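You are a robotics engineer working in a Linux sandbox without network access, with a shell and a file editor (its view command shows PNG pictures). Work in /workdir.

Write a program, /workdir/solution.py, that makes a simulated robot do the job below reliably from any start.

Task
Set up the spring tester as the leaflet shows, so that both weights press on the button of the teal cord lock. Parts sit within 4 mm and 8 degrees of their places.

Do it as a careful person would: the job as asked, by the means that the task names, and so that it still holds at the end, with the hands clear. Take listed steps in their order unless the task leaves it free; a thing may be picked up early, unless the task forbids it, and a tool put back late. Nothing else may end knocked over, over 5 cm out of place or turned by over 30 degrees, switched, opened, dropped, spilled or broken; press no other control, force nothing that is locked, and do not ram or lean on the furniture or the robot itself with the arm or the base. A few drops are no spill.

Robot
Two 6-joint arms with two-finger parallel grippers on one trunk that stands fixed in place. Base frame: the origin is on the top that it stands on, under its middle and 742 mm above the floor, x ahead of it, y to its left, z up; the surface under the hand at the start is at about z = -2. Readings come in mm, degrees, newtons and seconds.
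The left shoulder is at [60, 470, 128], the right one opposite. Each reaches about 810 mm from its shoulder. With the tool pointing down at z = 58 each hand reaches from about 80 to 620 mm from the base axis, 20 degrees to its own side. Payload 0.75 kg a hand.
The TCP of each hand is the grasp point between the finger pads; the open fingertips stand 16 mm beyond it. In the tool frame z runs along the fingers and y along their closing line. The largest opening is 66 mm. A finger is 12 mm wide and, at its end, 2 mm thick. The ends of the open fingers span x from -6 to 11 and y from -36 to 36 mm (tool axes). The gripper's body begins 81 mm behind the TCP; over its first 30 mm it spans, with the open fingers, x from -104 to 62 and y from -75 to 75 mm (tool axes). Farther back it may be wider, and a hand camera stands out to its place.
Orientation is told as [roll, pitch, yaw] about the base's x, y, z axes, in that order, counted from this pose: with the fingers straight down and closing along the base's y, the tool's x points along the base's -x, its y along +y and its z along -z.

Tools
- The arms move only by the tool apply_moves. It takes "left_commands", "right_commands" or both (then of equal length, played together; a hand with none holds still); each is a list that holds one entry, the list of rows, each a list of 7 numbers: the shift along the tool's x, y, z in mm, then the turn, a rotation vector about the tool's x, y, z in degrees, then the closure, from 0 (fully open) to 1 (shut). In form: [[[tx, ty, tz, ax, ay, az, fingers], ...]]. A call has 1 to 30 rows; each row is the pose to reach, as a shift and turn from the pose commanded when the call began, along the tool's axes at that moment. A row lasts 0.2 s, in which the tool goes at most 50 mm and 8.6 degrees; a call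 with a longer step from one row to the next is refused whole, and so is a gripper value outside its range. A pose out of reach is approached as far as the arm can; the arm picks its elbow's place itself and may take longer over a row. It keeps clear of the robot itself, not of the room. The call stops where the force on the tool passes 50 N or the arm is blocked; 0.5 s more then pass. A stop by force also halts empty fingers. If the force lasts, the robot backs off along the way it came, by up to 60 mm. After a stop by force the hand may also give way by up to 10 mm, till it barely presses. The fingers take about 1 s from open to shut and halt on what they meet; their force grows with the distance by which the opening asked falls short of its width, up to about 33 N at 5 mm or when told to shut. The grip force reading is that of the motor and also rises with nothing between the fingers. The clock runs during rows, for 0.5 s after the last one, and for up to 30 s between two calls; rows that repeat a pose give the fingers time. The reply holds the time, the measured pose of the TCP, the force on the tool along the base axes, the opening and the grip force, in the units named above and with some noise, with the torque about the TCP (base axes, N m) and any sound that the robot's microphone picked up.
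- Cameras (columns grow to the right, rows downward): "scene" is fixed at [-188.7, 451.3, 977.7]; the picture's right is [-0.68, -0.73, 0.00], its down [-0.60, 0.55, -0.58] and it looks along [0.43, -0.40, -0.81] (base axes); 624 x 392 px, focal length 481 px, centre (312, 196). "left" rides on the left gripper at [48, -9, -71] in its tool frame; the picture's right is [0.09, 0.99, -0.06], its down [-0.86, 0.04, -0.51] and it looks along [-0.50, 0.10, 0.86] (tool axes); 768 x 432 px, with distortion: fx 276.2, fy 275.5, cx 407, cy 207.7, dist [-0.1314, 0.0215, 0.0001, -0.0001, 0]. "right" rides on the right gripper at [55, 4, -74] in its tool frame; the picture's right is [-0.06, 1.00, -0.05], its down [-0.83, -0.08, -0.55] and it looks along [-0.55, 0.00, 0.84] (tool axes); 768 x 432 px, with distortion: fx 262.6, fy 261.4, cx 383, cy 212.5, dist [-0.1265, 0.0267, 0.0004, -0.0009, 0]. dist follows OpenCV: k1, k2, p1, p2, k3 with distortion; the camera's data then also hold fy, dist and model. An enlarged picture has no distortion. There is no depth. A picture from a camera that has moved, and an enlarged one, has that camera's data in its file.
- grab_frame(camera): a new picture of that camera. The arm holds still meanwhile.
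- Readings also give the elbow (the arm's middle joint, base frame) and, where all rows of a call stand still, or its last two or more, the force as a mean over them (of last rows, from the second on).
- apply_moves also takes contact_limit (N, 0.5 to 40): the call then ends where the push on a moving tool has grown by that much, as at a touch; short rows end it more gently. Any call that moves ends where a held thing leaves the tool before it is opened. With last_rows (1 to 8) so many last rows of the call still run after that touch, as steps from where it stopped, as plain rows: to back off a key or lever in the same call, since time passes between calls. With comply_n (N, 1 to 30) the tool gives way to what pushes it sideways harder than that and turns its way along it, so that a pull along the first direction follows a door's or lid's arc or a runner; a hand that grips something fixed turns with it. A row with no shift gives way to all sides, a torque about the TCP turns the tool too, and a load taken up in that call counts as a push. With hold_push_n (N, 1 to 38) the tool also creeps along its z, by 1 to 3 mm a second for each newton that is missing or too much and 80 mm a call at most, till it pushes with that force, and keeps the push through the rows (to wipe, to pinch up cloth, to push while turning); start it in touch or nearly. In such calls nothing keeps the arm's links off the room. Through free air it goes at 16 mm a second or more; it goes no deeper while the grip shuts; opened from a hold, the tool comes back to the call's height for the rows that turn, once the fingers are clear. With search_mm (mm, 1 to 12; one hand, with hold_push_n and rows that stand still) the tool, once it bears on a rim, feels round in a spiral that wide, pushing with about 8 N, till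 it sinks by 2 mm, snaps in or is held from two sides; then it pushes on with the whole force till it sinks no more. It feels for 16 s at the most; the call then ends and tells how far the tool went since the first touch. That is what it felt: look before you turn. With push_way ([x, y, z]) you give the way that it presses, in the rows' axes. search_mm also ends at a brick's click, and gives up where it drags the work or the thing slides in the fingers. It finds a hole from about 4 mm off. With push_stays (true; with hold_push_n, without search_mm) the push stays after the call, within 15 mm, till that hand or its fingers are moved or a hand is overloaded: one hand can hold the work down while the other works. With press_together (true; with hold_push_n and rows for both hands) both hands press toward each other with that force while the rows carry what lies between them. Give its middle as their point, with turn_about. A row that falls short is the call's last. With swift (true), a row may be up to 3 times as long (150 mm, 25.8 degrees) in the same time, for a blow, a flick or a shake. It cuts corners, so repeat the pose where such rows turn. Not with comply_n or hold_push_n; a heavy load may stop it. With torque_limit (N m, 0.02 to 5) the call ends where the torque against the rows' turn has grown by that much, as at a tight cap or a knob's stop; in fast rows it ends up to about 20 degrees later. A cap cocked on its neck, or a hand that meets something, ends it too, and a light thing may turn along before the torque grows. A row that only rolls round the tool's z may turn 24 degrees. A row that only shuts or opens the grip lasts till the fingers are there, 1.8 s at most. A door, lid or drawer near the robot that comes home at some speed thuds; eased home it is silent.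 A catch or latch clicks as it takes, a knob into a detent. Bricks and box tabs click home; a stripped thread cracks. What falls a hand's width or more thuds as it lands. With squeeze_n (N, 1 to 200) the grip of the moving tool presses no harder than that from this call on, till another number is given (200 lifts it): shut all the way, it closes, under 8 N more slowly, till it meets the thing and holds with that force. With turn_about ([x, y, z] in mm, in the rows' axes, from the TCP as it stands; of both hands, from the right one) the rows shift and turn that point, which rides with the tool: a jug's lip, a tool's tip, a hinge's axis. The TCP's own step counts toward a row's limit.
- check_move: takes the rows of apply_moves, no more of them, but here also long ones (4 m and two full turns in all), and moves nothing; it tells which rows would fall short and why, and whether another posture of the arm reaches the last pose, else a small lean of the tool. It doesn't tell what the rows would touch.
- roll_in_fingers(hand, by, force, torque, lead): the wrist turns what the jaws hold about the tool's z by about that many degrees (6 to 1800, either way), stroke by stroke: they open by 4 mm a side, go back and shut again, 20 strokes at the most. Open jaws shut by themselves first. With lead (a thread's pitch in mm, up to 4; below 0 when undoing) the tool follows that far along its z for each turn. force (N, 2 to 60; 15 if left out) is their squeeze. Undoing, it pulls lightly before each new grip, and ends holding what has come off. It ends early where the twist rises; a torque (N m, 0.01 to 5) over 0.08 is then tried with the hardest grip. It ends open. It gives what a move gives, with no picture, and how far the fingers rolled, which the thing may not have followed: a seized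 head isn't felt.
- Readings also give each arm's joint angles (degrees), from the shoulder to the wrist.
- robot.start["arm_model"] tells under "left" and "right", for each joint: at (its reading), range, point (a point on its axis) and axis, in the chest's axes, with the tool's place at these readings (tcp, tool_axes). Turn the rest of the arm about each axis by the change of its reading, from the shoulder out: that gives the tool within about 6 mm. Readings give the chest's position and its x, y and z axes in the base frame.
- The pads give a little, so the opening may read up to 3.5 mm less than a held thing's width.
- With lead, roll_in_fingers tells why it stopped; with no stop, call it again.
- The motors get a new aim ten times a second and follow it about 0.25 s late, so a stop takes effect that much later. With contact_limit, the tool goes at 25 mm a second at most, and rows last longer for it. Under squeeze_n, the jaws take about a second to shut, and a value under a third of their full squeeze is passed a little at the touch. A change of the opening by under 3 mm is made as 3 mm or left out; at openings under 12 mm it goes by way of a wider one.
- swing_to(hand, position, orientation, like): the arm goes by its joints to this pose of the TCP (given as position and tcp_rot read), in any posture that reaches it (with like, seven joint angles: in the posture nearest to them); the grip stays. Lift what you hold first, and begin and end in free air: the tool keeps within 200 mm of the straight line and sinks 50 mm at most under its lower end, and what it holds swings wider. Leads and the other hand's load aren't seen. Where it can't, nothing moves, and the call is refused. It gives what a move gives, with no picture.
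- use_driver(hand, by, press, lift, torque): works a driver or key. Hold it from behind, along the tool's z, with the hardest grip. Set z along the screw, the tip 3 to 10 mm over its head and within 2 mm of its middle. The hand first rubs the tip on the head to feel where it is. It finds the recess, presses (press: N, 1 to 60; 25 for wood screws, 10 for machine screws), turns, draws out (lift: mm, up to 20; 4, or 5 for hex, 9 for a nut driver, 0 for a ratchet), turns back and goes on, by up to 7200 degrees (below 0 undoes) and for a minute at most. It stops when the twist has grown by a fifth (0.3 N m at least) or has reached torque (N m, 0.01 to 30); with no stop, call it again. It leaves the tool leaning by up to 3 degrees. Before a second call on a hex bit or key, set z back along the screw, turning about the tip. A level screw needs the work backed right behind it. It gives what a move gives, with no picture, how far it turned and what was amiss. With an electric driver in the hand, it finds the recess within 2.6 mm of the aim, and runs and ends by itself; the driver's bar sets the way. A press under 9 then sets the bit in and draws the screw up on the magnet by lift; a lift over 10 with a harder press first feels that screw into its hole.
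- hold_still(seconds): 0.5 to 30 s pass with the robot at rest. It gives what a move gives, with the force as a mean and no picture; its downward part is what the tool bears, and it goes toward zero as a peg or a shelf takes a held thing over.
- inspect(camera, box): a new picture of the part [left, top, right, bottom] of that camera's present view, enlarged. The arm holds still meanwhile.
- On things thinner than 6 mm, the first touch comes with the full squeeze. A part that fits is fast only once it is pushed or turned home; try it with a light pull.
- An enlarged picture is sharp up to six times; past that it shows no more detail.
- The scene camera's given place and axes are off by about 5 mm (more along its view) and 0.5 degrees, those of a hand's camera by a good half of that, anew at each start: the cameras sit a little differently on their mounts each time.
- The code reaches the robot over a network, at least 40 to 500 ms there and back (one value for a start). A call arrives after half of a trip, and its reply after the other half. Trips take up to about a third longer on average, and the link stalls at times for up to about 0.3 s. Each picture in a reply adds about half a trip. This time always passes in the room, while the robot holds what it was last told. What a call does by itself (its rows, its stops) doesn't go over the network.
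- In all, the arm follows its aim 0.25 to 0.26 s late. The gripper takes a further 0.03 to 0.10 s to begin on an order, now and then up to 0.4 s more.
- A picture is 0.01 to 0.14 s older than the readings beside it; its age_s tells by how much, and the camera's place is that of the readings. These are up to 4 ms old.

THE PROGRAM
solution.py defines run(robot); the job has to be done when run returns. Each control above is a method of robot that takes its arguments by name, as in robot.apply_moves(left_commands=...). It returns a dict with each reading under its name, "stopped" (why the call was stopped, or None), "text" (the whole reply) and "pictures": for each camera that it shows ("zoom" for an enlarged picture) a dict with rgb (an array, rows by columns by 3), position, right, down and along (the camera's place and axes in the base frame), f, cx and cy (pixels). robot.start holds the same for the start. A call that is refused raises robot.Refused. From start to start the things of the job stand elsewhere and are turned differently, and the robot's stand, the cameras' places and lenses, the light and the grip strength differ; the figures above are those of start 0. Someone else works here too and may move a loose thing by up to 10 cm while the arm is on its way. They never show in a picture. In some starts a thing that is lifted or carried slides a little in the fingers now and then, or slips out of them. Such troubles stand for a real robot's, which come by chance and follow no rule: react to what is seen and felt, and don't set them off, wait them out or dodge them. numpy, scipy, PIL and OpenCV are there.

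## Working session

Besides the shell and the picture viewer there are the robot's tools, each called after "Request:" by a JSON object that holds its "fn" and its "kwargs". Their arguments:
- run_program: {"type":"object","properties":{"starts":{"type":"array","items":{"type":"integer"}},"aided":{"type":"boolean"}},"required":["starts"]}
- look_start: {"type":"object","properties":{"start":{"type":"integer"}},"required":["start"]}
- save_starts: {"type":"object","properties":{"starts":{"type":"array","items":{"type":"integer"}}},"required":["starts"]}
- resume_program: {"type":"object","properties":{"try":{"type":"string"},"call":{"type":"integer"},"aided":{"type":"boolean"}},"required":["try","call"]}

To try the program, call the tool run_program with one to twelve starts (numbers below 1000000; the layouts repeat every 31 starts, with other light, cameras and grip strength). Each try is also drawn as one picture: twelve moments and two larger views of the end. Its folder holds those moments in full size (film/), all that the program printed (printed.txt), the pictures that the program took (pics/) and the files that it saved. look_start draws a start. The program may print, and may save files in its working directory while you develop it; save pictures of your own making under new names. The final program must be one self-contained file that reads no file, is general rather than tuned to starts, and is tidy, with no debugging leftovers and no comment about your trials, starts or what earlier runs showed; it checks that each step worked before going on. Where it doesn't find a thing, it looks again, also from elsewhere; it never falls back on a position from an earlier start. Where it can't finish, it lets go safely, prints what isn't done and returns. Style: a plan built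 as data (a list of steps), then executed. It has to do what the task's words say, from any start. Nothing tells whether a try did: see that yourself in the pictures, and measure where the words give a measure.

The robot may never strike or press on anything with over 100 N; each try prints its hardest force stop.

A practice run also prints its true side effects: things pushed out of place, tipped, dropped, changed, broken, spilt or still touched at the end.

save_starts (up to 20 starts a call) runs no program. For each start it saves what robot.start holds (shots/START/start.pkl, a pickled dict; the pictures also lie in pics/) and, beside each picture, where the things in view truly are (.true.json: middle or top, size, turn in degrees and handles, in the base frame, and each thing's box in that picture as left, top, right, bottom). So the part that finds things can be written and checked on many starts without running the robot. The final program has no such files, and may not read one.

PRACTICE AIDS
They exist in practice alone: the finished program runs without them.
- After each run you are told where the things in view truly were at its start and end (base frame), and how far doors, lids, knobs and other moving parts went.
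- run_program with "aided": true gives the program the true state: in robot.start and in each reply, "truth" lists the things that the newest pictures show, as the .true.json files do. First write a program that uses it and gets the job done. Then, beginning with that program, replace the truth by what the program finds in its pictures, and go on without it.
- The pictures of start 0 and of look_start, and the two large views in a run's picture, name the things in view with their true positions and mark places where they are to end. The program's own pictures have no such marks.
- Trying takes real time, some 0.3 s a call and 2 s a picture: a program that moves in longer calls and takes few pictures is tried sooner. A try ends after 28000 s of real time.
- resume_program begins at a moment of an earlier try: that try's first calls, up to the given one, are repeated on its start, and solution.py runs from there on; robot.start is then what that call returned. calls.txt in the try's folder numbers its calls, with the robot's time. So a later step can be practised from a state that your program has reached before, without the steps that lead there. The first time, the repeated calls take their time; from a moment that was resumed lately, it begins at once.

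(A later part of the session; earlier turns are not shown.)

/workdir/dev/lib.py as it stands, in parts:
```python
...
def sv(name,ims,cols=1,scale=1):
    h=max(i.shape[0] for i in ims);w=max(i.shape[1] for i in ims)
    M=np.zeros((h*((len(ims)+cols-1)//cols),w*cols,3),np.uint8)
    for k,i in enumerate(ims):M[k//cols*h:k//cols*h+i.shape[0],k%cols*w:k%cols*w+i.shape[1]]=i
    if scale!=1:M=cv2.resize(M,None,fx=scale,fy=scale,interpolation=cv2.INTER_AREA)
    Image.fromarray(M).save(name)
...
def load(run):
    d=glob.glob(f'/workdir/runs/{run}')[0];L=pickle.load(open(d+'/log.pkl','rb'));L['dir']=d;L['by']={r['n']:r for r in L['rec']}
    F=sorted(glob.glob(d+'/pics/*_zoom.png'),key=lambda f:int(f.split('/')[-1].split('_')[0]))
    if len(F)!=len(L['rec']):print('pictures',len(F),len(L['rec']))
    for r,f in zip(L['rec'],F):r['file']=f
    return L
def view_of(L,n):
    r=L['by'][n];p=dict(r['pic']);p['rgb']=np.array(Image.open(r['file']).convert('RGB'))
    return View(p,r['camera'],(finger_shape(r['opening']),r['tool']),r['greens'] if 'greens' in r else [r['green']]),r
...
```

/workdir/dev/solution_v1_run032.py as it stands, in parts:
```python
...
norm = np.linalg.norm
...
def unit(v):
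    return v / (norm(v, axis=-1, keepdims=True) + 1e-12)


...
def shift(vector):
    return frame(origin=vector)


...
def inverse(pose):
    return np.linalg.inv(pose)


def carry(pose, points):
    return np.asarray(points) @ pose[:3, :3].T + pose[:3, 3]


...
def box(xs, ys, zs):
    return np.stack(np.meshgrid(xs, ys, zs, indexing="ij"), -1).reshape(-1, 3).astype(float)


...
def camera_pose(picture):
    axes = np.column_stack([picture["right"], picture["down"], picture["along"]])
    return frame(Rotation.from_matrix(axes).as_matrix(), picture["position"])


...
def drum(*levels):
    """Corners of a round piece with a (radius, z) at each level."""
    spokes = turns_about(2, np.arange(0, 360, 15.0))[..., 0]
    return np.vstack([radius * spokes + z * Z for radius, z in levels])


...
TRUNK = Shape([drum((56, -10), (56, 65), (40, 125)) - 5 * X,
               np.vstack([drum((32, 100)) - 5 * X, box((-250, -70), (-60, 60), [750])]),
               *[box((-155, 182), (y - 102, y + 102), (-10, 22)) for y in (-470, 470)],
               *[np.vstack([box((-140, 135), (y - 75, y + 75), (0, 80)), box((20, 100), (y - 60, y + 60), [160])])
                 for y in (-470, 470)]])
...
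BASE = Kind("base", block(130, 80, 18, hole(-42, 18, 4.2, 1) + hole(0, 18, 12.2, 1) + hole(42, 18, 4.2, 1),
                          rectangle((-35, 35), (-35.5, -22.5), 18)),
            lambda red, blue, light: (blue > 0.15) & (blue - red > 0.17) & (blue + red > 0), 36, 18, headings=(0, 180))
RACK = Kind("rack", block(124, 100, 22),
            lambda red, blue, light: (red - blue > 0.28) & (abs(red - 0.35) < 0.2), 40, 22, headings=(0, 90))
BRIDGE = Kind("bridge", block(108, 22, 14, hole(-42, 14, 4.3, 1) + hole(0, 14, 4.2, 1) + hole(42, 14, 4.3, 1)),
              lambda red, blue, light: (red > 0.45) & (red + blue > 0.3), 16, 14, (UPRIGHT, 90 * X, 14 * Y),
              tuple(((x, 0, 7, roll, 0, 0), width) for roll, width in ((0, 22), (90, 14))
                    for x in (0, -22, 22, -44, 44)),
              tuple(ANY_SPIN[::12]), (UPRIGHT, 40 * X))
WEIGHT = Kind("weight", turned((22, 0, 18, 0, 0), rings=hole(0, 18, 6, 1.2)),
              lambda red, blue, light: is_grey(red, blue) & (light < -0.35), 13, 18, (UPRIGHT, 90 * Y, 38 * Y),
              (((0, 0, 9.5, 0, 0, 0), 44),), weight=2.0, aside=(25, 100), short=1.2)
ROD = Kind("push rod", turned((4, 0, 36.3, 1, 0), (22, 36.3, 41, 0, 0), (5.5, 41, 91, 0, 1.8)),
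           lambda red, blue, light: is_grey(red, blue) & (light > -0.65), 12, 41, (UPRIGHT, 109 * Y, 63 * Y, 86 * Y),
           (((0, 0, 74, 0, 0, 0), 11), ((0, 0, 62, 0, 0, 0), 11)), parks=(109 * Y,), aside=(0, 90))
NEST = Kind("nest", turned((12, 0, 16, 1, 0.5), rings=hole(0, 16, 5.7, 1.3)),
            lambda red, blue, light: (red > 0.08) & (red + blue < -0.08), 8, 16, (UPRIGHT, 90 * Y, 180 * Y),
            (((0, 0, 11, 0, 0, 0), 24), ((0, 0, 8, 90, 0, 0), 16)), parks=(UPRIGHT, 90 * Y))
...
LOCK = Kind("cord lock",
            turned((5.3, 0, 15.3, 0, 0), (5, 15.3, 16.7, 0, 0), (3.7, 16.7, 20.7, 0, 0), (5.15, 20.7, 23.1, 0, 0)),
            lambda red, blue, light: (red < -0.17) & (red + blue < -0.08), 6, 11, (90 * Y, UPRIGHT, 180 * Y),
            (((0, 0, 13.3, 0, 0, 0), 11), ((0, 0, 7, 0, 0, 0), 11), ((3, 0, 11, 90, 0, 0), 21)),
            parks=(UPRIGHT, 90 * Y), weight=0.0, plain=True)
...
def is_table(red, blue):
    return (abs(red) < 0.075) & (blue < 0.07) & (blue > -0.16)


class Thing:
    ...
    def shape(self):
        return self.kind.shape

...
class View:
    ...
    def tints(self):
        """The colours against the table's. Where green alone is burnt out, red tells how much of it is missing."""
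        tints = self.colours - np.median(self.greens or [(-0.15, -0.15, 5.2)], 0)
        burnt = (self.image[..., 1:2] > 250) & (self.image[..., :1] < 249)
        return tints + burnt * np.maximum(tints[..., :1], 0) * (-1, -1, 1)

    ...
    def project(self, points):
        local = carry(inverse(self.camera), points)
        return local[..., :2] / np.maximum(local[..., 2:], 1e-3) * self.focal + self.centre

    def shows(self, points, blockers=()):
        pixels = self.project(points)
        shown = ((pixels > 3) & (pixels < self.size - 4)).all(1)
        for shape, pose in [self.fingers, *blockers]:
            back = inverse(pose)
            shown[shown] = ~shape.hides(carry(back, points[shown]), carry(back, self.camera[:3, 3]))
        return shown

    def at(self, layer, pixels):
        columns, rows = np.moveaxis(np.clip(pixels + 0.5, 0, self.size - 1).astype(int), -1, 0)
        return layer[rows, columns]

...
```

View /workdir/v/a.png

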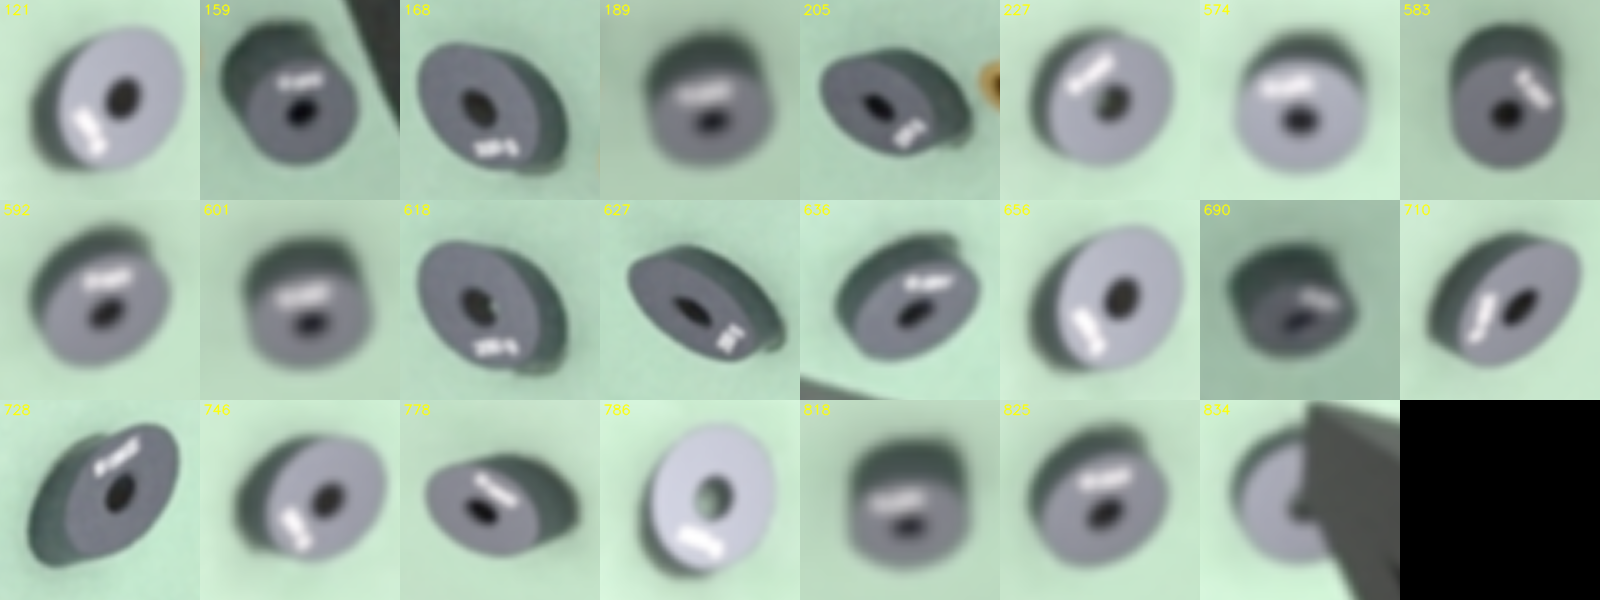

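View /workdir/v/b.png

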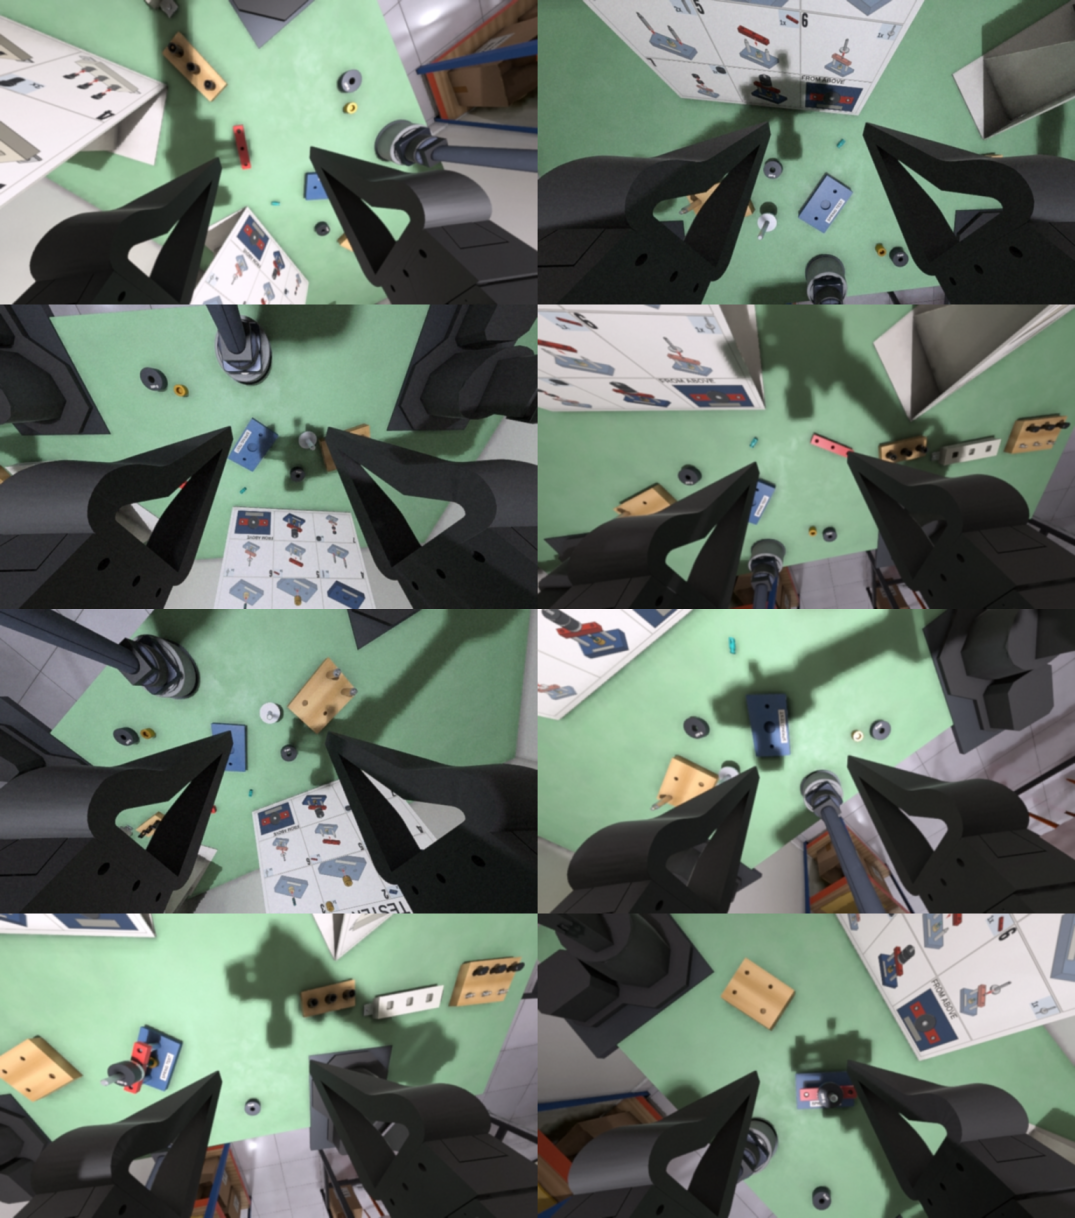

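```bash
cd /workdir && ls -d runs/0{2[5-9],3}*/log.pkl | wc -l; cat > dev/t19.py <<'EOF'
exec(open('/workdir/dev/lib.py').read())
from multiprocessing import Pool
def one(d):
    L=load(d);out=[]
    if not L['survey']:return out
    steps=[l for l in open(L['dir']+'/debug.txt') if l.startswith('STEP')]
    n0=[int(l.split(' call ')[1].split()[0]) for l in steps]
    if len(n0)<4:return out
    things=[(n,p) for n,p,s in L['survey']['things'] if s>.55 and n in('weight','push rod','post')]
    if d=='035_start25':things.append(('weight',shift((52,-200,-5.))))
    for r in L['rec']:
        if r['wide'] and n0[2]<r['n']<=n0[3] and 'greens' in r:
            v,_=view_of(L,r['n'])
            for n,p in things:
                if n=='post':continue
                z=18 if n=='weight' else 41
                pts=carry(p,drum((15,z)))
                if v.shows(pts,[(TRUNK,np.eye(4))]).all() and unit(p[:3,3]-v.camera[:3,3])[2]<-.62:
                    t=np.median(v.at(v.tints,v.project(pts)),0)
                    out.append((d,r['n'],r['side'],n,t,np.median(v.greens,0)))
    return out
D=[f.split('/')[1] for f in sorted(glob.glob('runs/03*/log.pkl'))]
with Pool(4) as P:R=sum(P.map(one,D),[])
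pickle.dump(R,open('/tmp/tints.pkl','wb'))
for d in D:
  for s in('left','right'):
    A=[np.array([r[4] for r in R if r[0]==d and r[2]==s and r[3]==k]) for k in('weight','push rod')]
    g=[r[5] for r in R if r[0]==d and r[2]==s]
    if g:print(d,s[0],'green',g[-1],*[f'| {len(a)} {a.min(0)} {a.max(0)}' for a in A if len(a)])
EOF
nproc; python3 dev/t19.py
```

```text
54
2
030_start107 l green [-0.18 -0.22  5.29] | 7 [ 0.19  0.08 -1.16] [ 0.2   0.14 -0.68] | 3 [ 0.19  0.06 -0.32] [0.19 0.11 0.16]
030_start107 r green [-0.2  -0.24  5.28] | 3 [ 0.19  0.1  -1.14] [ 0.2   0.13 -0.63] | 1 [0.19 0.11 0.02] [0.19 0.11 0.02]
030_start108 l green [-0.12 -0.19  5.4 ] | 1 [ 0.14  0.12 -1.12] [ 0.14  0.12 -1.12] | 1 [ 0.16  0.11 -0.12] [ 0.16  0.11 -0.12]
030_start108 r green [-0.11 -0.19  5.38] | 9 [ 0.14  0.12 -1.48] [ 0.15  0.17 -0.72] | 4 [ 0.16  0.09 -0.31] [ 0.16  0.11 -0.14]
030_start109 l green [-0.14 -0.24  5.23] | 6 [ 0.15  0.14 -1.1 ] [ 0.18  0.18 -0.65] | 2 [ 0.16  0.08 -0.5 ] [0.2  0.2  0.21]
030_start109 r green [-0.13 -0.26  5.25] | 4 [ 0.17  0.15 -1.18] [ 0.18  0.19 -0.27]
030_start110 l green [-0.11 -0.2   5.5 ] | 2 [0.11 0.17 0.05] [0.11 0.18 0.06]
030_start110 r green [-0.18 -0.15  5.41] | 9 [ 0.14  0.07 -1.57] [ 0.17  0.15 -0.19] | 2 [ 0.18  0.08 -0.25] [ 0.18  0.08 -0.23]
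030_start111 l green [-0.21 -0.12  5.25] | 5 [ 0.16  0.21 -1.05] [ 0.18  0.24 -0.49] | 3 [ 0.18  0.12 -0.38] [0.19 0.17 0.26]
030_start111 r green [-0.2  -0.14  5.12] | 4 [ 0.17  0.23 -0.65] [ 0.17  0.24 -0.19]
030_start112 l green [-0.2  -0.2   5.51] | 2 [ 0.15  0.18 -1.09] [ 0.15  0.2  -1.02] | 3 [0.2  0.2  0.05] [0.2  0.2  0.05]
030_start112 r green [-0.2  -0.21  5.49] | 8 [ 0.14  0.18 -1.4 ] [ 0.17  0.24 -0.44] | 3 [ 0.15  0.17 -0.13] [0.16 0.18 0.03]
030_start124 l green [-0.15 -0.1   5.3 ] | 6 [ 0.13  0.13 -1.14] [ 0.15  0.15 -0.3 ] | 2 [ 0.15  0.09 -0.1 ] [0.15 0.1  0.26]
030_start124 r green [-0.14 -0.1   5.21] | 9 [ 0.13  0.06 -1.59] [ 0.14  0.15 -0.24]
030_start125 l green [-0.19 -0.16  5.27] | 6 [ 0.16  0.08 -0.96] [ 0.18  0.14 -0.55] | 4 [ 0.16  0.05 -0.26] [0.18 0.09 0.28]
030_start125 r green [-0.16 -0.2   5.24] | 1 [ 0.14  0.1  -0.59] [ 0.14  0.1  -0.59]
030_start126 l green [-0.14 -0.1   5.32] | 2 [ 0.1   0.07 -1.  ] [ 0.13  0.1  -0.93] | 1 [0.12 0.06 0.16] [0.12 0.06 0.16]
030_start126 r green [-0.15 -0.11  5.31] | 8 [ 0.14  0.04 -1.61] [ 0.15  0.12 -0.34] | 2 [0.15 0.06 0.2 ] [0.15 0.09 0.23]
030_start127 l green [-0.12 -0.13  5.2 ] | 7 [ 0.14  0.09 -1.57] [ 0.17  0.16 -0.62] | 3 [ 0.16  0.11 -0.02] [0.16 0.11 0.17]
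030_start127 r green [-0.22 -0.07  5.25] | 6 [ 0.14  0.14 -1.05] [ 0.15  0.17 -0.42] | 5 [ 0.15  0.09 -0.15] [0.16 0.12 0.26]
030_start128 l green [-0.16 -0.18  5.42] | 4 [ 0.13  0.14 -0.89] [ 0.14  0.16 -0.64] | 3 [ 0.15  0.07 -0.25] [0.16 0.16 0.14]
030_start128 r green [-0.17 -0.18  5.3 ] | 5 [ 0.14  0.12 -1.22] [ 0.16  0.17 -0.62] | 2 [ 0.16  0.08 -0.27] [ 0.16  0.08 -0.15]
030_start129 l green [-0.18 -0.09  5.36] | 6 [ 0.15  0.1  -1.1 ] [ 0.17  0.12 -0.14] | 4 [ 0.15  0.01 -0.56] [0.19 0.09 0.14]
030_start129 r green [-0.15 -0.13  5.39] | 1 [ 0.15  0.08 -1.2 ] [ 0.15  0.08 -1.2 ]
031_start130 l green [-0.19 -0.05  5.44] | 9 [ 0.11  0.08 -1.26] [ 0.13  0.11 -0.67] | 4 [ 0.14  0.07 -0.12] [0.16 0.08 0.08]
031_start130 r green [-0.18 -0.04  5.5 ] | 7 [ 0.12  0.06 -1.49] [ 0.14  0.11 -1.03]
031_start131 l green [-0.13 -0.13  5.44] | 1 [ 0.11  0.08 -1.04] [ 0.11  0.08 -1.04] | 1 [ 0.13  0.08 -0.29] [ 0.13  0.08 -0.29]
031_start131 r green [-0.15 -0.14  5.35] | 6 [ 0.12  0.11 -1.22] [ 0.15  0.14 -0.41] | 3 [ 0.09  0.07 -0.38] [0.14 0.11 0.16]
031_start132 l green [-0.18 -0.01  5.13] | 4 [ 0.16  0.12 -0.91] [ 0.17  0.13 -0.42] | 4 [ 0.16  0.04 -0.23] [0.19 0.08 0.32]
031_start132 r green [-0.15 -0.02  5.12] | 6 [ 0.15  0.09 -0.94] [ 0.17  0.13 -0.3 ]
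031_start133 l green [-0.21 -0.19  5.35] | 3 [ 0.16  0.1  -1.08] [ 0.18  0.11 -0.87] | 2 [ 0.17  0.04 -0.09] [0.17 0.04 0.  ]
031_start133 r green [-0.23 -0.18  5.3 ] | 5 [ 0.16  0.07 -0.95] [ 0.16  0.12 -0.42] | 2 [ 0.17  0.03 -0.32] [ 0.17  0.05 -0.06]
031_start134 l green [-0.12 -0.02  5.22] | 5 [ 0.14  0.07 -0.98] [ 0.15  0.1  -0.52] | 4 [0.13 0.02 0.06] [0.15 0.05 0.32]
031_start134 r green [-0.13 -0.05  5.22] | 3 [ 0.13  0.07 -0.84] [ 0.15  0.1  -0.44] | 1 [0.15 0.03 0.19] [0.15 0.03 0.19]
031_start135 l green [-0.14 -0.15  5.3 ] | 1 [0.14 0.15 0.26] [0.14 0.15 0.26]
031_start135 r green [-0.07 -0.2   5.29] | 4 [ 0.14  0.19 -1.  ] [ 0.15  0.2  -0.32] | 1 [ 0.15  0.15 -0.02] [ 0.15  0.15 -0.02]
031_start136 l green [-0.21 -0.22  5.27] | 10 [ 0.15  0.15 -1.09] [ 0.17  0.2  -0.4 ] | 3 [ 0.17  0.12 -0.05] [0.2  0.17 0.28]
031_start136 r green [-0.24 -0.19  5.45] | 7 [ 0.14  0.13 -1.19] [ 0.17  0.16 -1.05]
031_start137 l green [-0.18 -0.19  5.49] | 3 [ 0.17  0.19 -1.19] [ 0.17  0.23 -1.12] | 3 [ 0.18  0.14 -0.36] [0.18 0.19 0.07]
031_start137 r green [-0.19 -0.2   5.43] | 7 [ 0.14  0.17 -1.11] [ 0.16  0.22 -0.58]
031_start138 l green [-0.1  -0.13  5.2 ] | 5 [ 0.16  0.23 -0.83] [ 0.16  0.24 -0.38] | 3 [0.18 0.18 0.04] [0.18 0.2  0.24]
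031_start138 r green [-0.1  -0.14  5.25] | 3 [ 0.13  0.15 -0.6 ] [ 0.16  0.24 -0.31] | 1 [ 0.18  0.15 -0.07] [ 0.18  0.15 -0.07]
031_start139 l green [-0.15 -0.16  5.36] | 8 [ 0.11  0.12 -1.23] [ 0.14  0.16 -0.9 ] | 7 [ 0.14  0.09 -0.24] [0.15 0.14 0.1 ]
031_start139 r green [-0.11 -0.18  5.4 ] | 3 [ 0.12  0.14 -1.16] [ 0.14  0.16 -1.  ]
031_start140 l green [-0.16 -0.18  5.41] | 4 [ 0.15  0.14 -0.96] [ 0.17  0.17 -0.33] | 2 [ 0.16  0.09 -0.06] [0.18 0.18 0.16]
031_start140 r green [-0.17 -0.19  5.26] | 6 [ 0.16  0.13 -1.14] [ 0.17  0.17 -0.24]
031_start141 l green [-0.23 -0.16  5.15] | 2 [0.2  0.15 0.05] [0.21 0.16 0.3 ]
031_start141 r green [-0.25 -0.14  5.23] | 9 [ 0.17  0.15 -1.13] [ 0.2   0.23 -0.06] | 3 [ 0.2   0.14 -0.15] [0.2  0.15 0.03]
035_start14 l green [-0.21 -0.24  5.14] | 4 [ 0.21  0.16 -1.55] [ 0.26  0.23 -0.27] | 3 [ 0.21  0.13 -0.52] [0.25 0.23 0.42]
035_start14 r green [-0.2  -0.25  5.13] | 3 [ 0.22  0.19 -0.98] [ 0.24  0.22 -0.56] | 1 [ 0.24  0.15 -0.1 ] [ 0.24  0.15 -0.1 ]
035_start21 l green [-0.08 -0.05  5.2 ] | 3 [ 0.14  0.12 -0.72] [ 0.16  0.12 -0.37] | 2 [0.13 0.07 0.14] [0.16 0.08 0.29]
035_start21 r green [-0.1  -0.08  5.14] | 5 [ 0.15  0.09 -1.05] [ 0.16  0.12 -0.52] | 3 [ 0.16  0.06 -0.08] [0.17 0.07 0.23]
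035_start25 l green [-0.25 -0.17  5.37] | 10 [ 0.18  0.21 -1.54] [ 0.25  0.28 -0.27] | 5 [ 0.23  0.2  -0.75] [0.25 0.23 0.1 ]
035_start25 r green [-0.22 -0.19  5.43] | 9 [ 0.18  0.22 -1.19] [ 0.21  0.29 -0.37] | 2 [ 0.23  0.22 -0.07] [0.24 0.24 0.06]
035_start26 l green [-0.06 -0.06  5.2 ] | 3 [ 0.11  0.08 -1.05] [ 0.12  0.12 -0.84] | 4 [0.11 0.09 0.05] [0.14 0.11 0.31]
035_start26 r green [-0.09 -0.05  5.23] | 4 [ 0.11  0.07 -1.36] [ 0.14  0.14 -0.3 ]
035_start52 l green [-0.04 -0.22  5.3 ] | 7 [ 0.18  0.13 -1.41] [ 0.21  0.2  -0.51] | 4 [ 0.07  0.13 -0.17] [0.21 0.17 0.24]
035_start52 r green [-0.11 -0.21  5.3 ] | 4 [ 0.16  0.17 -1.  ] [ 0.19  0.18 -0.86] | 3 [ 0.19  0.14 -0.09] [0.2  0.15 0.04]
035_start56 l green [-0.24 -0.09  5.35] | 2 [ 0.17  0.12 -1.01] [ 0.18  0.14 -0.72] | 2 [0.19 0.09 0.12] [0.2  0.09 0.14]
035_start56 r green [-0.22 -0.07  5.39] | 5 [ 0.17  0.11 -1.33] [ 0.18  0.14 -0.42] | 3 [ 0.19  0.08 -0.32] [0.2  0.09 0.08]
```

Request:
{"fn": "save_starts", "kwargs": {"starts": [1000,1001,1002,1003,1004,1005,1006,1007,1008,1009,1010,1011,1012,1013,1014,1015,1016,1017,1018,1019]}}

```text
shots/1000: start.pkl, pics/000_scene.true.json, pics/000_right.true.json, pics/000_left.true.json
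shots/1001: start.pkl, pics/000_scene.true.json, pics/000_right.true.json, pics/000_left.true.json
shots/1002: start.pkl, pics/000_scene.true.json, pics/000_right.true.json, pics/000_left.true.json
shots/1003: start.pkl, pics/000_scene.true.json, pics/000_right.true.json, pics/000_left.true.json
shots/1004: start.pkl, pics/000_scene.true.json, pics/000_right.true.json, pics/000_left.true.json
shots/1005: start.pkl, pics/000_scene.true.json, pics/000_right.true.json, pics/000_left.true.json
shots/1006: start.pkl, pics/000_scene.true.json, pics/000_right.true.json, pics/000_left.true.json
shots/1007: start.pkl, pics/000_scene.true.json, pics/000_right.true.json, pics/000_left.true.json
shots/1008: start.pkl, pics/000_scene.true.json, pics/000_right.true.json, pics/000_left.true.json
shots/1009: start.pkl, pics/000_scene.true.json, pics/000_right.true.json, pics/000_left.true.json
shots/1010: start.pkl, pics/000_scene.true.json, pics/000_right.true.json, pics/000_left.true.json
shots/1011: start.pkl, pics/000_scene.true.json, pics/000_right.true.json, pics/000_left.true.json
shots/1012: start.pkl, pics/000_scene.true.json, pics/000_right.true.json, pics/000_left.true.json
shots/1013: start.pkl, pics/000_scene.true.json, pics/000_right.true.json, pics/000_left.true.json
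shots/1014: start.pkl, pics/000_scene.true.json, pics/000_right.true.json, pics/000_left.true.json
shots/1015: start.pkl, pics/000_scene.true.json, pics/000_right.true.json, pics/000_left.true.json
shots/1016: start.pkl, pics/000_scene.true.json, pics/000_right.true.json, pics/000_left.true.json
shots/1017: start.pkl, pics/000_scene.true.json, pics/000_right.true.json, pics/000_left.true.json
shots/1018: start.pkl, pics/000_scene.true.json, pics/000_right.true.json, pics/000_left.true.json
shots/1019: start.pkl, pics/000_scene.true.json, pics/000_right.true.json, pics/000_left.true.json
```

Request:
{"fn": "save_starts", "kwargs": {"starts": [1020,1021,1022,1023,1024,1025,1026,1027,1028,1029,1030,1031,1032,1033,1034,1035,1036,1037,1038,1039]}}

```text
shots/1020: start.pkl, pics/000_scene.true.json, pics/000_right.true.json, pics/000_left.true.json
shots/1021: start.pkl, pics/000_scene.true.json, pics/000_right.true.json, pics/000_left.true.json
shots/1022: start.pkl, pics/000_scene.true.json, pics/000_right.true.json, pics/000_left.true.json
shots/1023: start.pkl, pics/000_scene.true.json, pics/000_right.true.json, pics/000_left.true.json
shots/1024: start.pkl, pics/000_scene.true.json, pics/000_right.true.json, pics/000_left.true.json
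shots/1025: start.pkl, pics/000_scene.true.json, pics/000_right.true.json, pics/000_left.true.json
shots/1026: start.pkl, pics/000_scene.true.json, pics/000_right.true.json, pics/000_left.true.json
shots/1027: start.pkl, pics/000_scene.true.json, pics/000_right.true.json, pics/000_left.true.json
shots/1028: start.pkl, pics/000_scene.true.json, pics/000_right.true.json, pics/000_left.true.json
shots/1029: start.pkl, pics/000_scene.true.json, pics/000_right.true.json, pics/000_left.true.json
shots/1030: start.pkl, pics/000_scene.true.json, pics/000_right.true.json, pics/000_left.true.json
shots/1031: start.pkl, pics/000_scene.true.json, pics/000_right.true.json, pics/000_left.true.json
shots/1032: start.pkl, pics/000_scene.true.json, pics/000_right.true.json, pics/000_left.true.json
shots/1033: start.pkl, pics/000_scene.true.json, pics/000_right.true.json, pics/000_left.true.json
shots/1034: start.pkl, pics/000_scene.true.json, pics/000_right.true.json, pics/000_left.true.json
shots/1035: start.pkl, pics/000_scene.true.json, pics/000_right.true.json, pics/000_left.true.json
shots/1036: start.pkl, pics/000_scene.true.json, pics/000_right.true.json, pics/000_left.true.json
shots/1037: start.pkl, pics/000_scene.true.json, pics/000_right.true.json, pics/000_left.true.json
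shots/1038: start.pkl, pics/000_scene.true.json, pics/000_right.true.json, pics/000_left.true.json
shots/1039: start.pkl, pics/000_scene.true.json, pics/000_right.true.json, pics/000_left.true.json
```

Request:
{"fn": "save_starts", "kwargs": {"starts": [1040,1041,1042,1043,1044,1045,1046,1047,1048,1049,1050,1051,1052,1053,1054,1055,1056,1057,1058,1059]}}

```text
shots/1040: start.pkl, pics/000_scene.true.json, pics/000_right.true.json, pics/000_left.true.json
shots/1041: start.pkl, pics/000_scene.true.json, pics/000_right.true.json, pics/000_left.true.json
shots/1042: start.pkl, pics/000_scene.true.json, pics/000_right.true.json, pics/000_left.true.json
shots/1043: start.pkl, pics/000_scene.true.json, pics/000_right.true.json, pics/000_left.true.json
shots/1044: start.pkl, pics/000_scene.true.json, pics/000_right.true.json, pics/000_left.true.json
shots/1045: start.pkl, pics/000_scene.true.json, pics/000_right.true.json, pics/000_left.true.json
shots/1046: start.pkl, pics/000_scene.true.json, pics/000_right.true.json, pics/000_left.true.json
shots/1047: start.pkl, pics/000_scene.true.json, pics/000_right.true.json, pics/000_left.true.json
shots/1048: start.pkl, pics/000_scene.true.json, pics/000_right.true.json, pics/000_left.true.json
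shots/1049: start.pkl, pics/000_scene.true.json, pics/000_right.true.json, pics/000_left.true.json
shots/1050: start.pkl, pics/000_scene.true.json, pics/000_right.true.json, pics/000_left.true.json
shots/1051: start.pkl, pics/000_scene.true.json, pics/000_right.true.json, pics/000_left.true.json
shots/1052: start.pkl, pics/000_scene.true.json, pics/000_right.true.json, pics/000_left.true.json
shots/1053: start.pkl, pics/000_scene.true.json, pics/000_right.true.json, pics/000_left.true.json
shots/1054: start.pkl, pics/000_scene.true.json, pics/000_right.true.json, pics/000_left.true.json
shots/1055: start.pkl, pics/000_scene.true.json, pics/000_right.true.json, pics/000_left.true.json
shots/1056: start.pkl, pics/000_scene.true.json, pics/000_right.true.json, pics/000_left.true.json
shots/1057: start.pkl, pics/000_scene.true.json, pics/000_right.true.json, pics/000_left.true.json
shots/1058: start.pkl, pics/000_scene.true.json, pics/000_right.true.json, pics/000_left.true.json
shots/1059: start.pkl, pics/000_scene.true.json, pics/000_right.true.json, pics/000_left.true.json
```

Request:
{"fn": "save_starts", "kwargs": {"starts": [1060,1061,1062,1063,1064,1065,1066,1067,1068,1069,1070,1071,1072,1073,1074,1075,1076,1077,1078,1079]}}

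```text
shots/1060: start.pkl, pics/000_scene.true.json, pics/000_right.true.json, pics/000_left.true.json
shots/1061: start.pkl, pics/000_scene.true.json, pics/000_right.true.json, pics/000_left.true.json
shots/1062: start.pkl, pics/000_scene.true.json, pics/000_right.true.json, pics/000_left.true.json
shots/1063: start.pkl, pics/000_scene.true.json, pics/000_right.true.json, pics/000_left.true.json
shots/1064: start.pkl, pics/000_scene.true.json, pics/000_right.true.json, pics/000_left.true.json
shots/1065: start.pkl, pics/000_scene.true.json, pics/000_right.true.json, pics/000_left.true.json
shots/1066: start.pkl, pics/000_scene.true.json, pics/000_right.true.json, pics/000_left.true.json
shots/1067: start.pkl, pics/000_scene.true.json, pics/000_right.true.json, pics/000_left.true.json
shots/1068: start.pkl, pics/000_scene.true.json, pics/000_right.true.json, pics/000_left.true.json
shots/1069: start.pkl, pics/000_scene.true.json, pics/000_right.true.json, pics/000_left.true.json
shots/1070: start.pkl, pics/000_scene.true.json, pics/000_right.true.json, pics/000_left.true.json
shots/1071: start.pkl, pics/000_scene.true.json, pics/000_right.true.json, pics/000_left.true.json
shots/1072: start.pkl, pics/000_scene.true.json, pics/000_right.true.json, pics/000_left.true.json
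shots/1073: start.pkl, pics/000_scene.true.json, pics/000_right.true.json, pics/000_left.true.json
shots/1074: start.pkl, pics/000_scene.true.json, pics/000_right.true.json, pics/000_left.true.json
shots/1075: start.pkl, pics/000_scene.true.json, pics/000_right.true.json, pics/000_left.true.json
shots/1076: start.pkl, pics/000_scene.true.json, pics/000_right.true.json, pics/000_left.true.json
shots/1077: start.pkl, pics/000_scene.true.json, pics/000_right.true.json, pics/000_left.true.json
shots/1078: start.pkl, pics/000_scene.true.json, pics/000_right.true.json, pics/000_left.true.json
shots/1079: start.pkl, pics/000_scene.true.json, pics/000_right.true.json, pics/000_left.true.json
```

Request:
{"fn": "save_starts", "kwargs": {"starts": [1080,1081,1082,1083,1084,1085,1086,1087,1088,1089,1090,1091,1092,1093,1094,1095,1096,1097,1098,1099]}}

```text
shots/1080: start.pkl, pics/000_scene.true.json, pics/000_right.true.json, pics/000_left.true.json
shots/1081: start.pkl, pics/000_scene.true.json, pics/000_right.true.json, pics/000_left.true.json
shots/1082: start.pkl, pics/000_scene.true.json, pics/000_right.true.json, pics/000_left.true.json
shots/1083: start.pkl, pics/000_scene.true.json, pics/000_right.true.json, pics/000_left.true.json
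shots/1084: start.pkl, pics/000_scene.true.json, pics/000_right.true.json, pics/000_left.true.json
shots/1085: start.pkl, pics/000_scene.true.json, pics/000_right.true.json, pics/000_left.true.json
shots/1086: start.pkl, pics/000_scene.true.json, pics/000_right.true.json, pics/000_left.true.json
shots/1087: start.pkl, pics/000_scene.true.json, pics/000_right.true.json, pics/000_left.true.json
shots/1088: start.pkl, pics/000_scene.true.json, pics/000_right.true.json, pics/000_left.true.json
shots/1089: start.pkl, pics/000_scene.true.json, pics/000_right.true.json, pics/000_left.true.json
shots/1090: start.pkl, pics/000_scene.true.json, pics/000_right.true.json, pics/000_left.true.json
shots/1091: start.pkl, pics/000_scene.true.json, pics/000_right.true.json, pics/000_left.true.json
shots/1092: start.pkl, pics/000_scene.true.json, pics/000_right.true.json, pics/000_left.true.json
shots/1093: start.pkl, pics/000_scene.true.json, pics/000_right.true.json, pics/000_left.true.json
shots/1094: start.pkl, pics/000_scene.true.json, pics/000_right.true.json, pics/000_left.true.json
shots/1095: start.pkl, pics/000_scene.true.json, pics/000_right.true.json, pics/000_left.true.json
shots/1096: start.pkl, pics/000_scene.true.json, pics/000_right.true.json, pics/000_left.true.json
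shots/1097: start.pkl, pics/000_scene.true.json, pics/000_right.true.json, pics/000_left.true.json
shots/1098: start.pkl, pics/000_scene.true.json, pics/000_right.true.json, pics/000_left.true.json
shots/1099: start.pkl, pics/000_scene.true.json, pics/000_right.true.json, pics/000_left.true.json
```

Request:
{"fn": "save_starts", "kwargs": {"starts": [1100,1101,1102,1103,1104,1105,1106,1107,1108,1109,1110,1111,1112,1113,1114,1115,1116,1117,1118,1119]}}

```text
shots/1100: start.pkl, pics/000_scene.true.json, pics/000_right.true.json, pics/000_left.true.json
shots/1101: start.pkl, pics/000_scene.true.json, pics/000_right.true.json, pics/000_left.true.json
shots/1102: start.pkl, pics/000_scene.true.json, pics/000_right.true.json, pics/000_left.true.json
shots/1103: start.pkl, pics/000_scene.true.json, pics/000_right.true.json, pics/000_left.true.json
shots/1104: start.pkl, pics/000_scene.true.json, pics/000_right.true.json, pics/000_left.true.json
shots/1105: start.pkl, pics/000_scene.true.json, pics/000_right.true.json, pics/000_left.true.json
shots/1106: start.pkl, pics/000_scene.true.json, pics/000_right.true.json, pics/000_left.true.json
shots/1107: start.pkl, pics/000_scene.true.json, pics/000_right.true.json, pics/000_left.true.json
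shots/1108: start.pkl, pics/000_scene.true.json, pics/000_right.true.json, pics/000_left.true.json
shots/1109: start.pkl, pics/000_scene.true.json, pics/000_right.true.json, pics/000_left.true.json
shots/1110: start.pkl, pics/000_scene.true.json, pics/000_right.true.json, pics/000_left.true.json
shots/1111: start.pkl, pics/000_scene.true.json, pics/000_right.true.json, pics/000_left.true.json
shots/1112: start.pkl, pics/000_scene.true.json, pics/000_right.true.json, pics/000_left.true.json
shots/1113: start.pkl, pics/000_scene.true.json, pics/000_right.true.json, pics/000_left.true.json
shots/1114: start.pkl, pics/000_scene.true.json, pics/000_right.true.json, pics/000_left.true.json
shots/1115: start.pkl, pics/000_scene.true.json, pics/000_right.true.json, pics/000_left.true.json
shots/1116: start.pkl, pics/000_scene.true.json, pics/000_right.true.json, pics/000_left.true.json
shots/1117: start.pkl, pics/000_scene.true.json, pics/000_right.true.json, pics/000_left.true.json
shots/1118: start.pkl, pics/000_scene.true.json, pics/000_right.true.json, pics/000_left.true.json
shots/1119: start.pkl, pics/000_scene.true.json, pics/000_right.true.json, pics/000_left.true.json
```

```bash
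cd /workdir && head -c 900 shots/1000/pics/000_scene.true.json; echo; cat > dev/t20.py <<'EOF'
exec(open('/workdir/dev/lib.py').read())
import os
# colours of things against the table in the start pictures
NAMES={'tester base':BASE,'brass nest':NEST,'cord lock':LOCK,'guide bridge':BRIDGE,'push rod':ROD,'ring weight':WEIGHT,'tester rack':RACK}
R=[]
for d in sorted(os.listdir('shots'),key=int):
    S=pickle.load(open(f'shots/{d}/start.pkl','rb'))
    for c in('scene','left','right'):
        t=json.load(open(f'shots/{d}/pics/000_{c}.true.json'));t=t if isinstance(t,list) else t['things']
        p=S['pictures'][c];im=np.array(p['rgb'],'f4');lg=np.log(im+6);col=np.dstack([lg[...,0]-lg[...,1],lg[...,2]-lg[...,1],lg[...,1]])
        cam=camera_pose(p)
        def proj(P):
            l=carry(inverse(cam),P);f=l[:,:2]/np.maximum(l[:,2:],1);k=p.get('dist',[0,0]);s=(f**2).sum(1,keepdims=True)
            f=np.where(s<3,f*(1+k[0]*s+k[1]*s*s),9)
            return f*p['f']+(p['cx'],p['cy'])
        px=proj(box(range(40,400,4),range(-350,350,4),[0])).astype(int)
        px=px[((px>0)&(px<np.array(im.shape[1::-1]))).all(1)]
        C=col[px[:,1],px[:,0]];C=C[(C[:,2]>4.0)&(C[:,2]<5.54)&(C[:,2]>np.percentile(C[:,2],80)-.5)] if len(C) else C
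        if len(C)<500:continue
        for tol in(.12,.06):C=C[norm((C-np.median(C,0))[:,:2],axis=1)<tol]
        g=np.array([*np.median(C[:,:2],0),np.percentile(C[:,2],70)])
        for x in t:
            if x['name'] in NAMES and 'box' in x:
                l,tp,r,b=np.array(x['box']).astype(int)
                if l<2 or tp<2 or r>im.shape[1]-2 or b>im.shape[0]-2:continue
                k=NAMES[x['name']];T=(col[tp:b+1,l:r+1]-g)
                R.append(dict(d=int(d),c=c,k=k.name,T=T,im=im[tp:b+1,l:r+1].astype('u1'),g=g))
pickle.dump(R,open('/tmp/cols.pkl','wb'))
for k in NAMES.values():
    A=[r for r in R if r['k']==k.name and r['c']=='scene']
    s=np.array([k.colour(*np.moveaxis(r['T'],2,0)).mean() for r in A]);o=np.argsort(s)
    print(k.name,len(A),'share pct 50/10',np.percentile(s,[50,10]),[(A[i]['d'],round(float(s[i]),2)) for i in o[:10]])
EOF
python3 dev/t20.py
```

```text
{"time_s": 0.0, "things": [{"name": "tester base", "centre": [229.0, 55.0, 5.0], "size": [130.0, 80.0, 18.0], "yaw": -141.0, "tilt": 0, "foot_top_z": [-4.0, 14.0], "box": [295, 216, 368, 263]}, {"name": "brass nest", "centre": [330.0, 150.0, 4.0], "size": [24.0, 24.0, 16.0], "yaw": 39.0, "tilt": 0, "foot_top_z": [-4.0, 12.0], "box": [258, 223, 270, 236]}, {"name": "cord lock", "centre": [91.0, 258.0, 1.0], "size": [11.0, 11.0, 16.0], "yaw": -89.0, "tilt": 90, "foot_top_z": [-4.0, 6.0], "box": [280, 340, 292, 351]}, {"name": "tester post", "centre": [153.0, 240.0, 38.0], "size": [14.0, 14.0, 59.0], "yaw": 155.0, "tilt": 0, "foot_top_z": [8.0, 67.0], "box": [269, 291, 278, 312]}, {"name": "tester post", "centre": [201.0, 254.0, 38.0], "size": [14.0, 14.0, 59.0], "yaw": -140.0, "tilt": 0, "foot_top_z": [8.0, 67.0], "box": [247, 276, 257, 297]}, {"name": "guide bridge", "centre": [321.0, -65
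base 157 share pct 50/10 [0.5  0.43] [(1027, 0.36), (1054, 0.39), (5, 0.39), (1056, 0.4), (1093, 0.41), (1034, 0.41), (1032, 0.41), (1086, 0.42), (1076, 0.42), (1042, 0.42)]
nest 155 share pct 50/10 [0.55 0.4 ] [(1017, 0.0), (1064, 0.11), (15, 0.18), (1066, 0.25), (1021, 0.27), (1082, 0.27), (1073, 0.28), (1078, 0.32), (1100, 0.35), (32, 0.35)]
cord lock 107 share pct 50/10 [0.59 0.51] [(1074, 0.4), (1040, 0.42), (1043, 0.44), (6, 0.44), (1, 0.46), (1060, 0.49), (1029, 0.49), (1012, 0.49), (1019, 0.49), (1014, 0.5)]
bridge 156 share pct 50/10 [0.37 0.3 ] [(2, 0.12), (1025, 0.21), (1016, 0.27), (8, 0.28), (1015, 0.28), (1077, 0.29), (1019, 0.29), (1013, 0.29), (1090, 0.29), (3, 0.29)]
push rod 156 share pct 50/10 [0.47 0.27] [(1094, 0.12), (1049, 0.16), (1053, 0.19), (1083, 0.19), (1118, 0.2), (16, 0.2), (5, 0.2), (22, 0.21), (1048, 0.24), (1040, 0.25)]
weight 307 share pct 50/10 [0.43 0.35] [(25, 0.11), (25, 0.18), (5, 0.24), (14, 0.28), (1048, 0.3), (1009, 0.31), (1108, 0.31), (1027, 0.31), (1026, 0.31), (1079, 0.31)]
rack 155 share pct 50/10 [0.57 0.5 ] [(18, 0.14), (1045, 0.3), (1081, 0.32), (0, 0.45), (1018, 0.46), (1085, 0.47), (1023, 0.48), (1016, 0.49), (1039, 0.49), (31, 0.49)]
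```

```bash
cd /workdir && cat > dev/t21.py <<'EOF'
exec(open('/workdir/dev/lib.py').read())
R=pickle.load(open('/tmp/cols.pkl','rb'))
ims=[]
for k in (BASE,NEST,LOCK,BRIDGE,ROD,WEIGHT,RACK):
    A=[r for r in R if r['k']==k.name and r['c']=='scene']
    s=np.array([k.colour(*np.moveaxis(r['T'],2,0)).mean() for r in A]);o=np.argsort(s)
    for i in [*o[:9],o[len(o)//2]]:
        im=cv2.resize(A[i]['im'],(110,110),interpolation=cv2.INTER_CUBIC);cv2.putText(im,f"{A[i]['d']} {s[i]:.2f}",(2,12),0,.4,(255,255,0),1);ims.append(im)
    for cams in(('scene',),('left','right')):
        M=[];D=[]
        for r in R:
            if r['k']==k.name and r['c'] in cams:
                T=r['T'].reshape(-1,3);T=T[~is_table(T[:,0],T[:,1])]
                if len(T)>20:M.append(np.median(T,0));D.append(r['d'])
        M=np.array(M);F=np.c_[M,M[:,0]+M[:,1],M[:,0]-M[:,1]]
        print(k.name,cams[0],len(M),'r,b,l,r+b,r-b: med',np.median(F,0),'sd',1.48*np.median(abs(F-np.median(F,0)),0),'min',F.min(0),'max',F.max(0))
sv('v/a.png',ims,10)
EOF
python3 dev/t21.py
```

```text
base scene 157 r,b,l,r+b,r-b: med [-0.07  0.38 -0.5   0.31 -0.44] sd [0.04 0.05 0.1  0.07 0.07] min [-0.22  0.25 -0.75  0.14 -0.59] max [ 0.05  0.51 -0.15  0.49 -0.25]
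base left 57 r,b,l,r+b,r-b: med [-0.05  0.36 -0.46  0.29 -0.4 ] sd [0.03 0.05 0.11 0.06 0.07] min [-0.14  0.1  -0.95  0.19 -0.52] max [ 0.09  0.45 -0.27  0.45 -0.01]
nest scene 155 r,b,l,r+b,r-b: med [ 0.29 -0.52 -0.56 -0.23  0.82] sd [0.05 0.12 0.2  0.12 0.11] min [ 0.11 -0.89 -1.11 -0.66  0.27] max [ 0.43 -0.04  0.35  0.19  1.19]
nest left 92 r,b,l,r+b,r-b: med [ 0.33 -0.67 -0.49 -0.33  1.  ] sd [0.06 0.11 0.21 0.13 0.13] min [-0.1  -1.05 -1.07 -0.78  0.09] max [ 0.45 -0.14  0.17  0.02  1.38]
cord lock scene 107 r,b,l,r+b,r-b: med [-0.49  0.07 -0.34 -0.41 -0.56] sd [0.09 0.04 0.12 0.1  0.1 ] min [-0.9   0.   -1.31 -0.88 -0.91] max [-0.25  0.16 -0.11 -0.17 -0.3 ]
cord lock left 198 r,b,l,r+b,r-b: med [-0.57  0.09 -0.32 -0.47 -0.67] sd [0.11 0.06 0.14 0.12 0.12] min [-0.87 -0.03 -1.29 -0.83 -1.2 ] max [-0.21  0.33 -0.11 -0.21 -0.21]
bridge scene 156 r,b,l,r+b,r-b: med [ 0.91 -0.03 -0.8   0.84  0.95] sd [0.12 0.1  0.16 0.15 0.16] min [ 0.18 -0.39 -1.68  0.25  0.1 ] max [ 1.14  0.2  -0.36  1.22  1.41]
bridge left 137 r,b,l,r+b,r-b: med [ 0.98 -0.02 -0.85  0.94  1.01] sd [0.1  0.1  0.24 0.18 0.16] min [-0.17 -0.43 -1.76  0.14 -0.48] max [1.24 0.31 0.07 1.5  1.53]
push rod scene 156 r,b,l,r+b,r-b: med [ 0.15  0.08 -0.15  0.23  0.07] sd [0.03 0.04 0.22 0.05 0.05] min [ 0.04 -0.15 -1.24  0.03 -0.07] max [0.23 0.22 0.47 0.45 0.34]
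push rod left 113 r,b,l,r+b,r-b: med [ 0.16  0.1  -0.08  0.26  0.06] sd [0.03 0.04 0.2  0.05 0.04] min [-0.09 -0.04 -1.24  0.13 -0.44] max [0.22 0.35 0.38 0.4  0.21]
weight scene 307 r,b,l,r+b,r-b: med [ 0.14  0.11 -1.03  0.25  0.03] sd [0.02 0.04 0.2  0.04 0.04] min [ 0.07  0.01 -1.77  0.14 -0.09] max [ 0.22  0.23 -0.34  0.41  0.14]
weight left 298 r,b,l,r+b,r-b: med [ 0.15  0.13 -1.    0.27  0.02] sd [0.03 0.04 0.28 0.05 0.04] min [ 0.1   0.   -1.89  0.12 -0.08] max [ 0.23  0.23 -0.17  0.41  0.19]
rack scene 155 r,b,l,r+b,r-b: med [ 0.33 -0.23 -0.19  0.1   0.57] sd [0.03 0.06 0.09 0.06 0.06] min [ 0.15 -0.42 -1.2  -0.09  0.08] max [0.43 0.07 0.06 0.33 0.75]
rack left 86 r,b,l,r+b,r-b: med [ 0.32 -0.21 -0.13  0.11  0.52] sd [0.03 0.07 0.11 0.07 0.08] min [-0.15 -0.4  -0.84 -0.03 -0.39] max [0.43 0.24 0.1  0.29 0.77]
```

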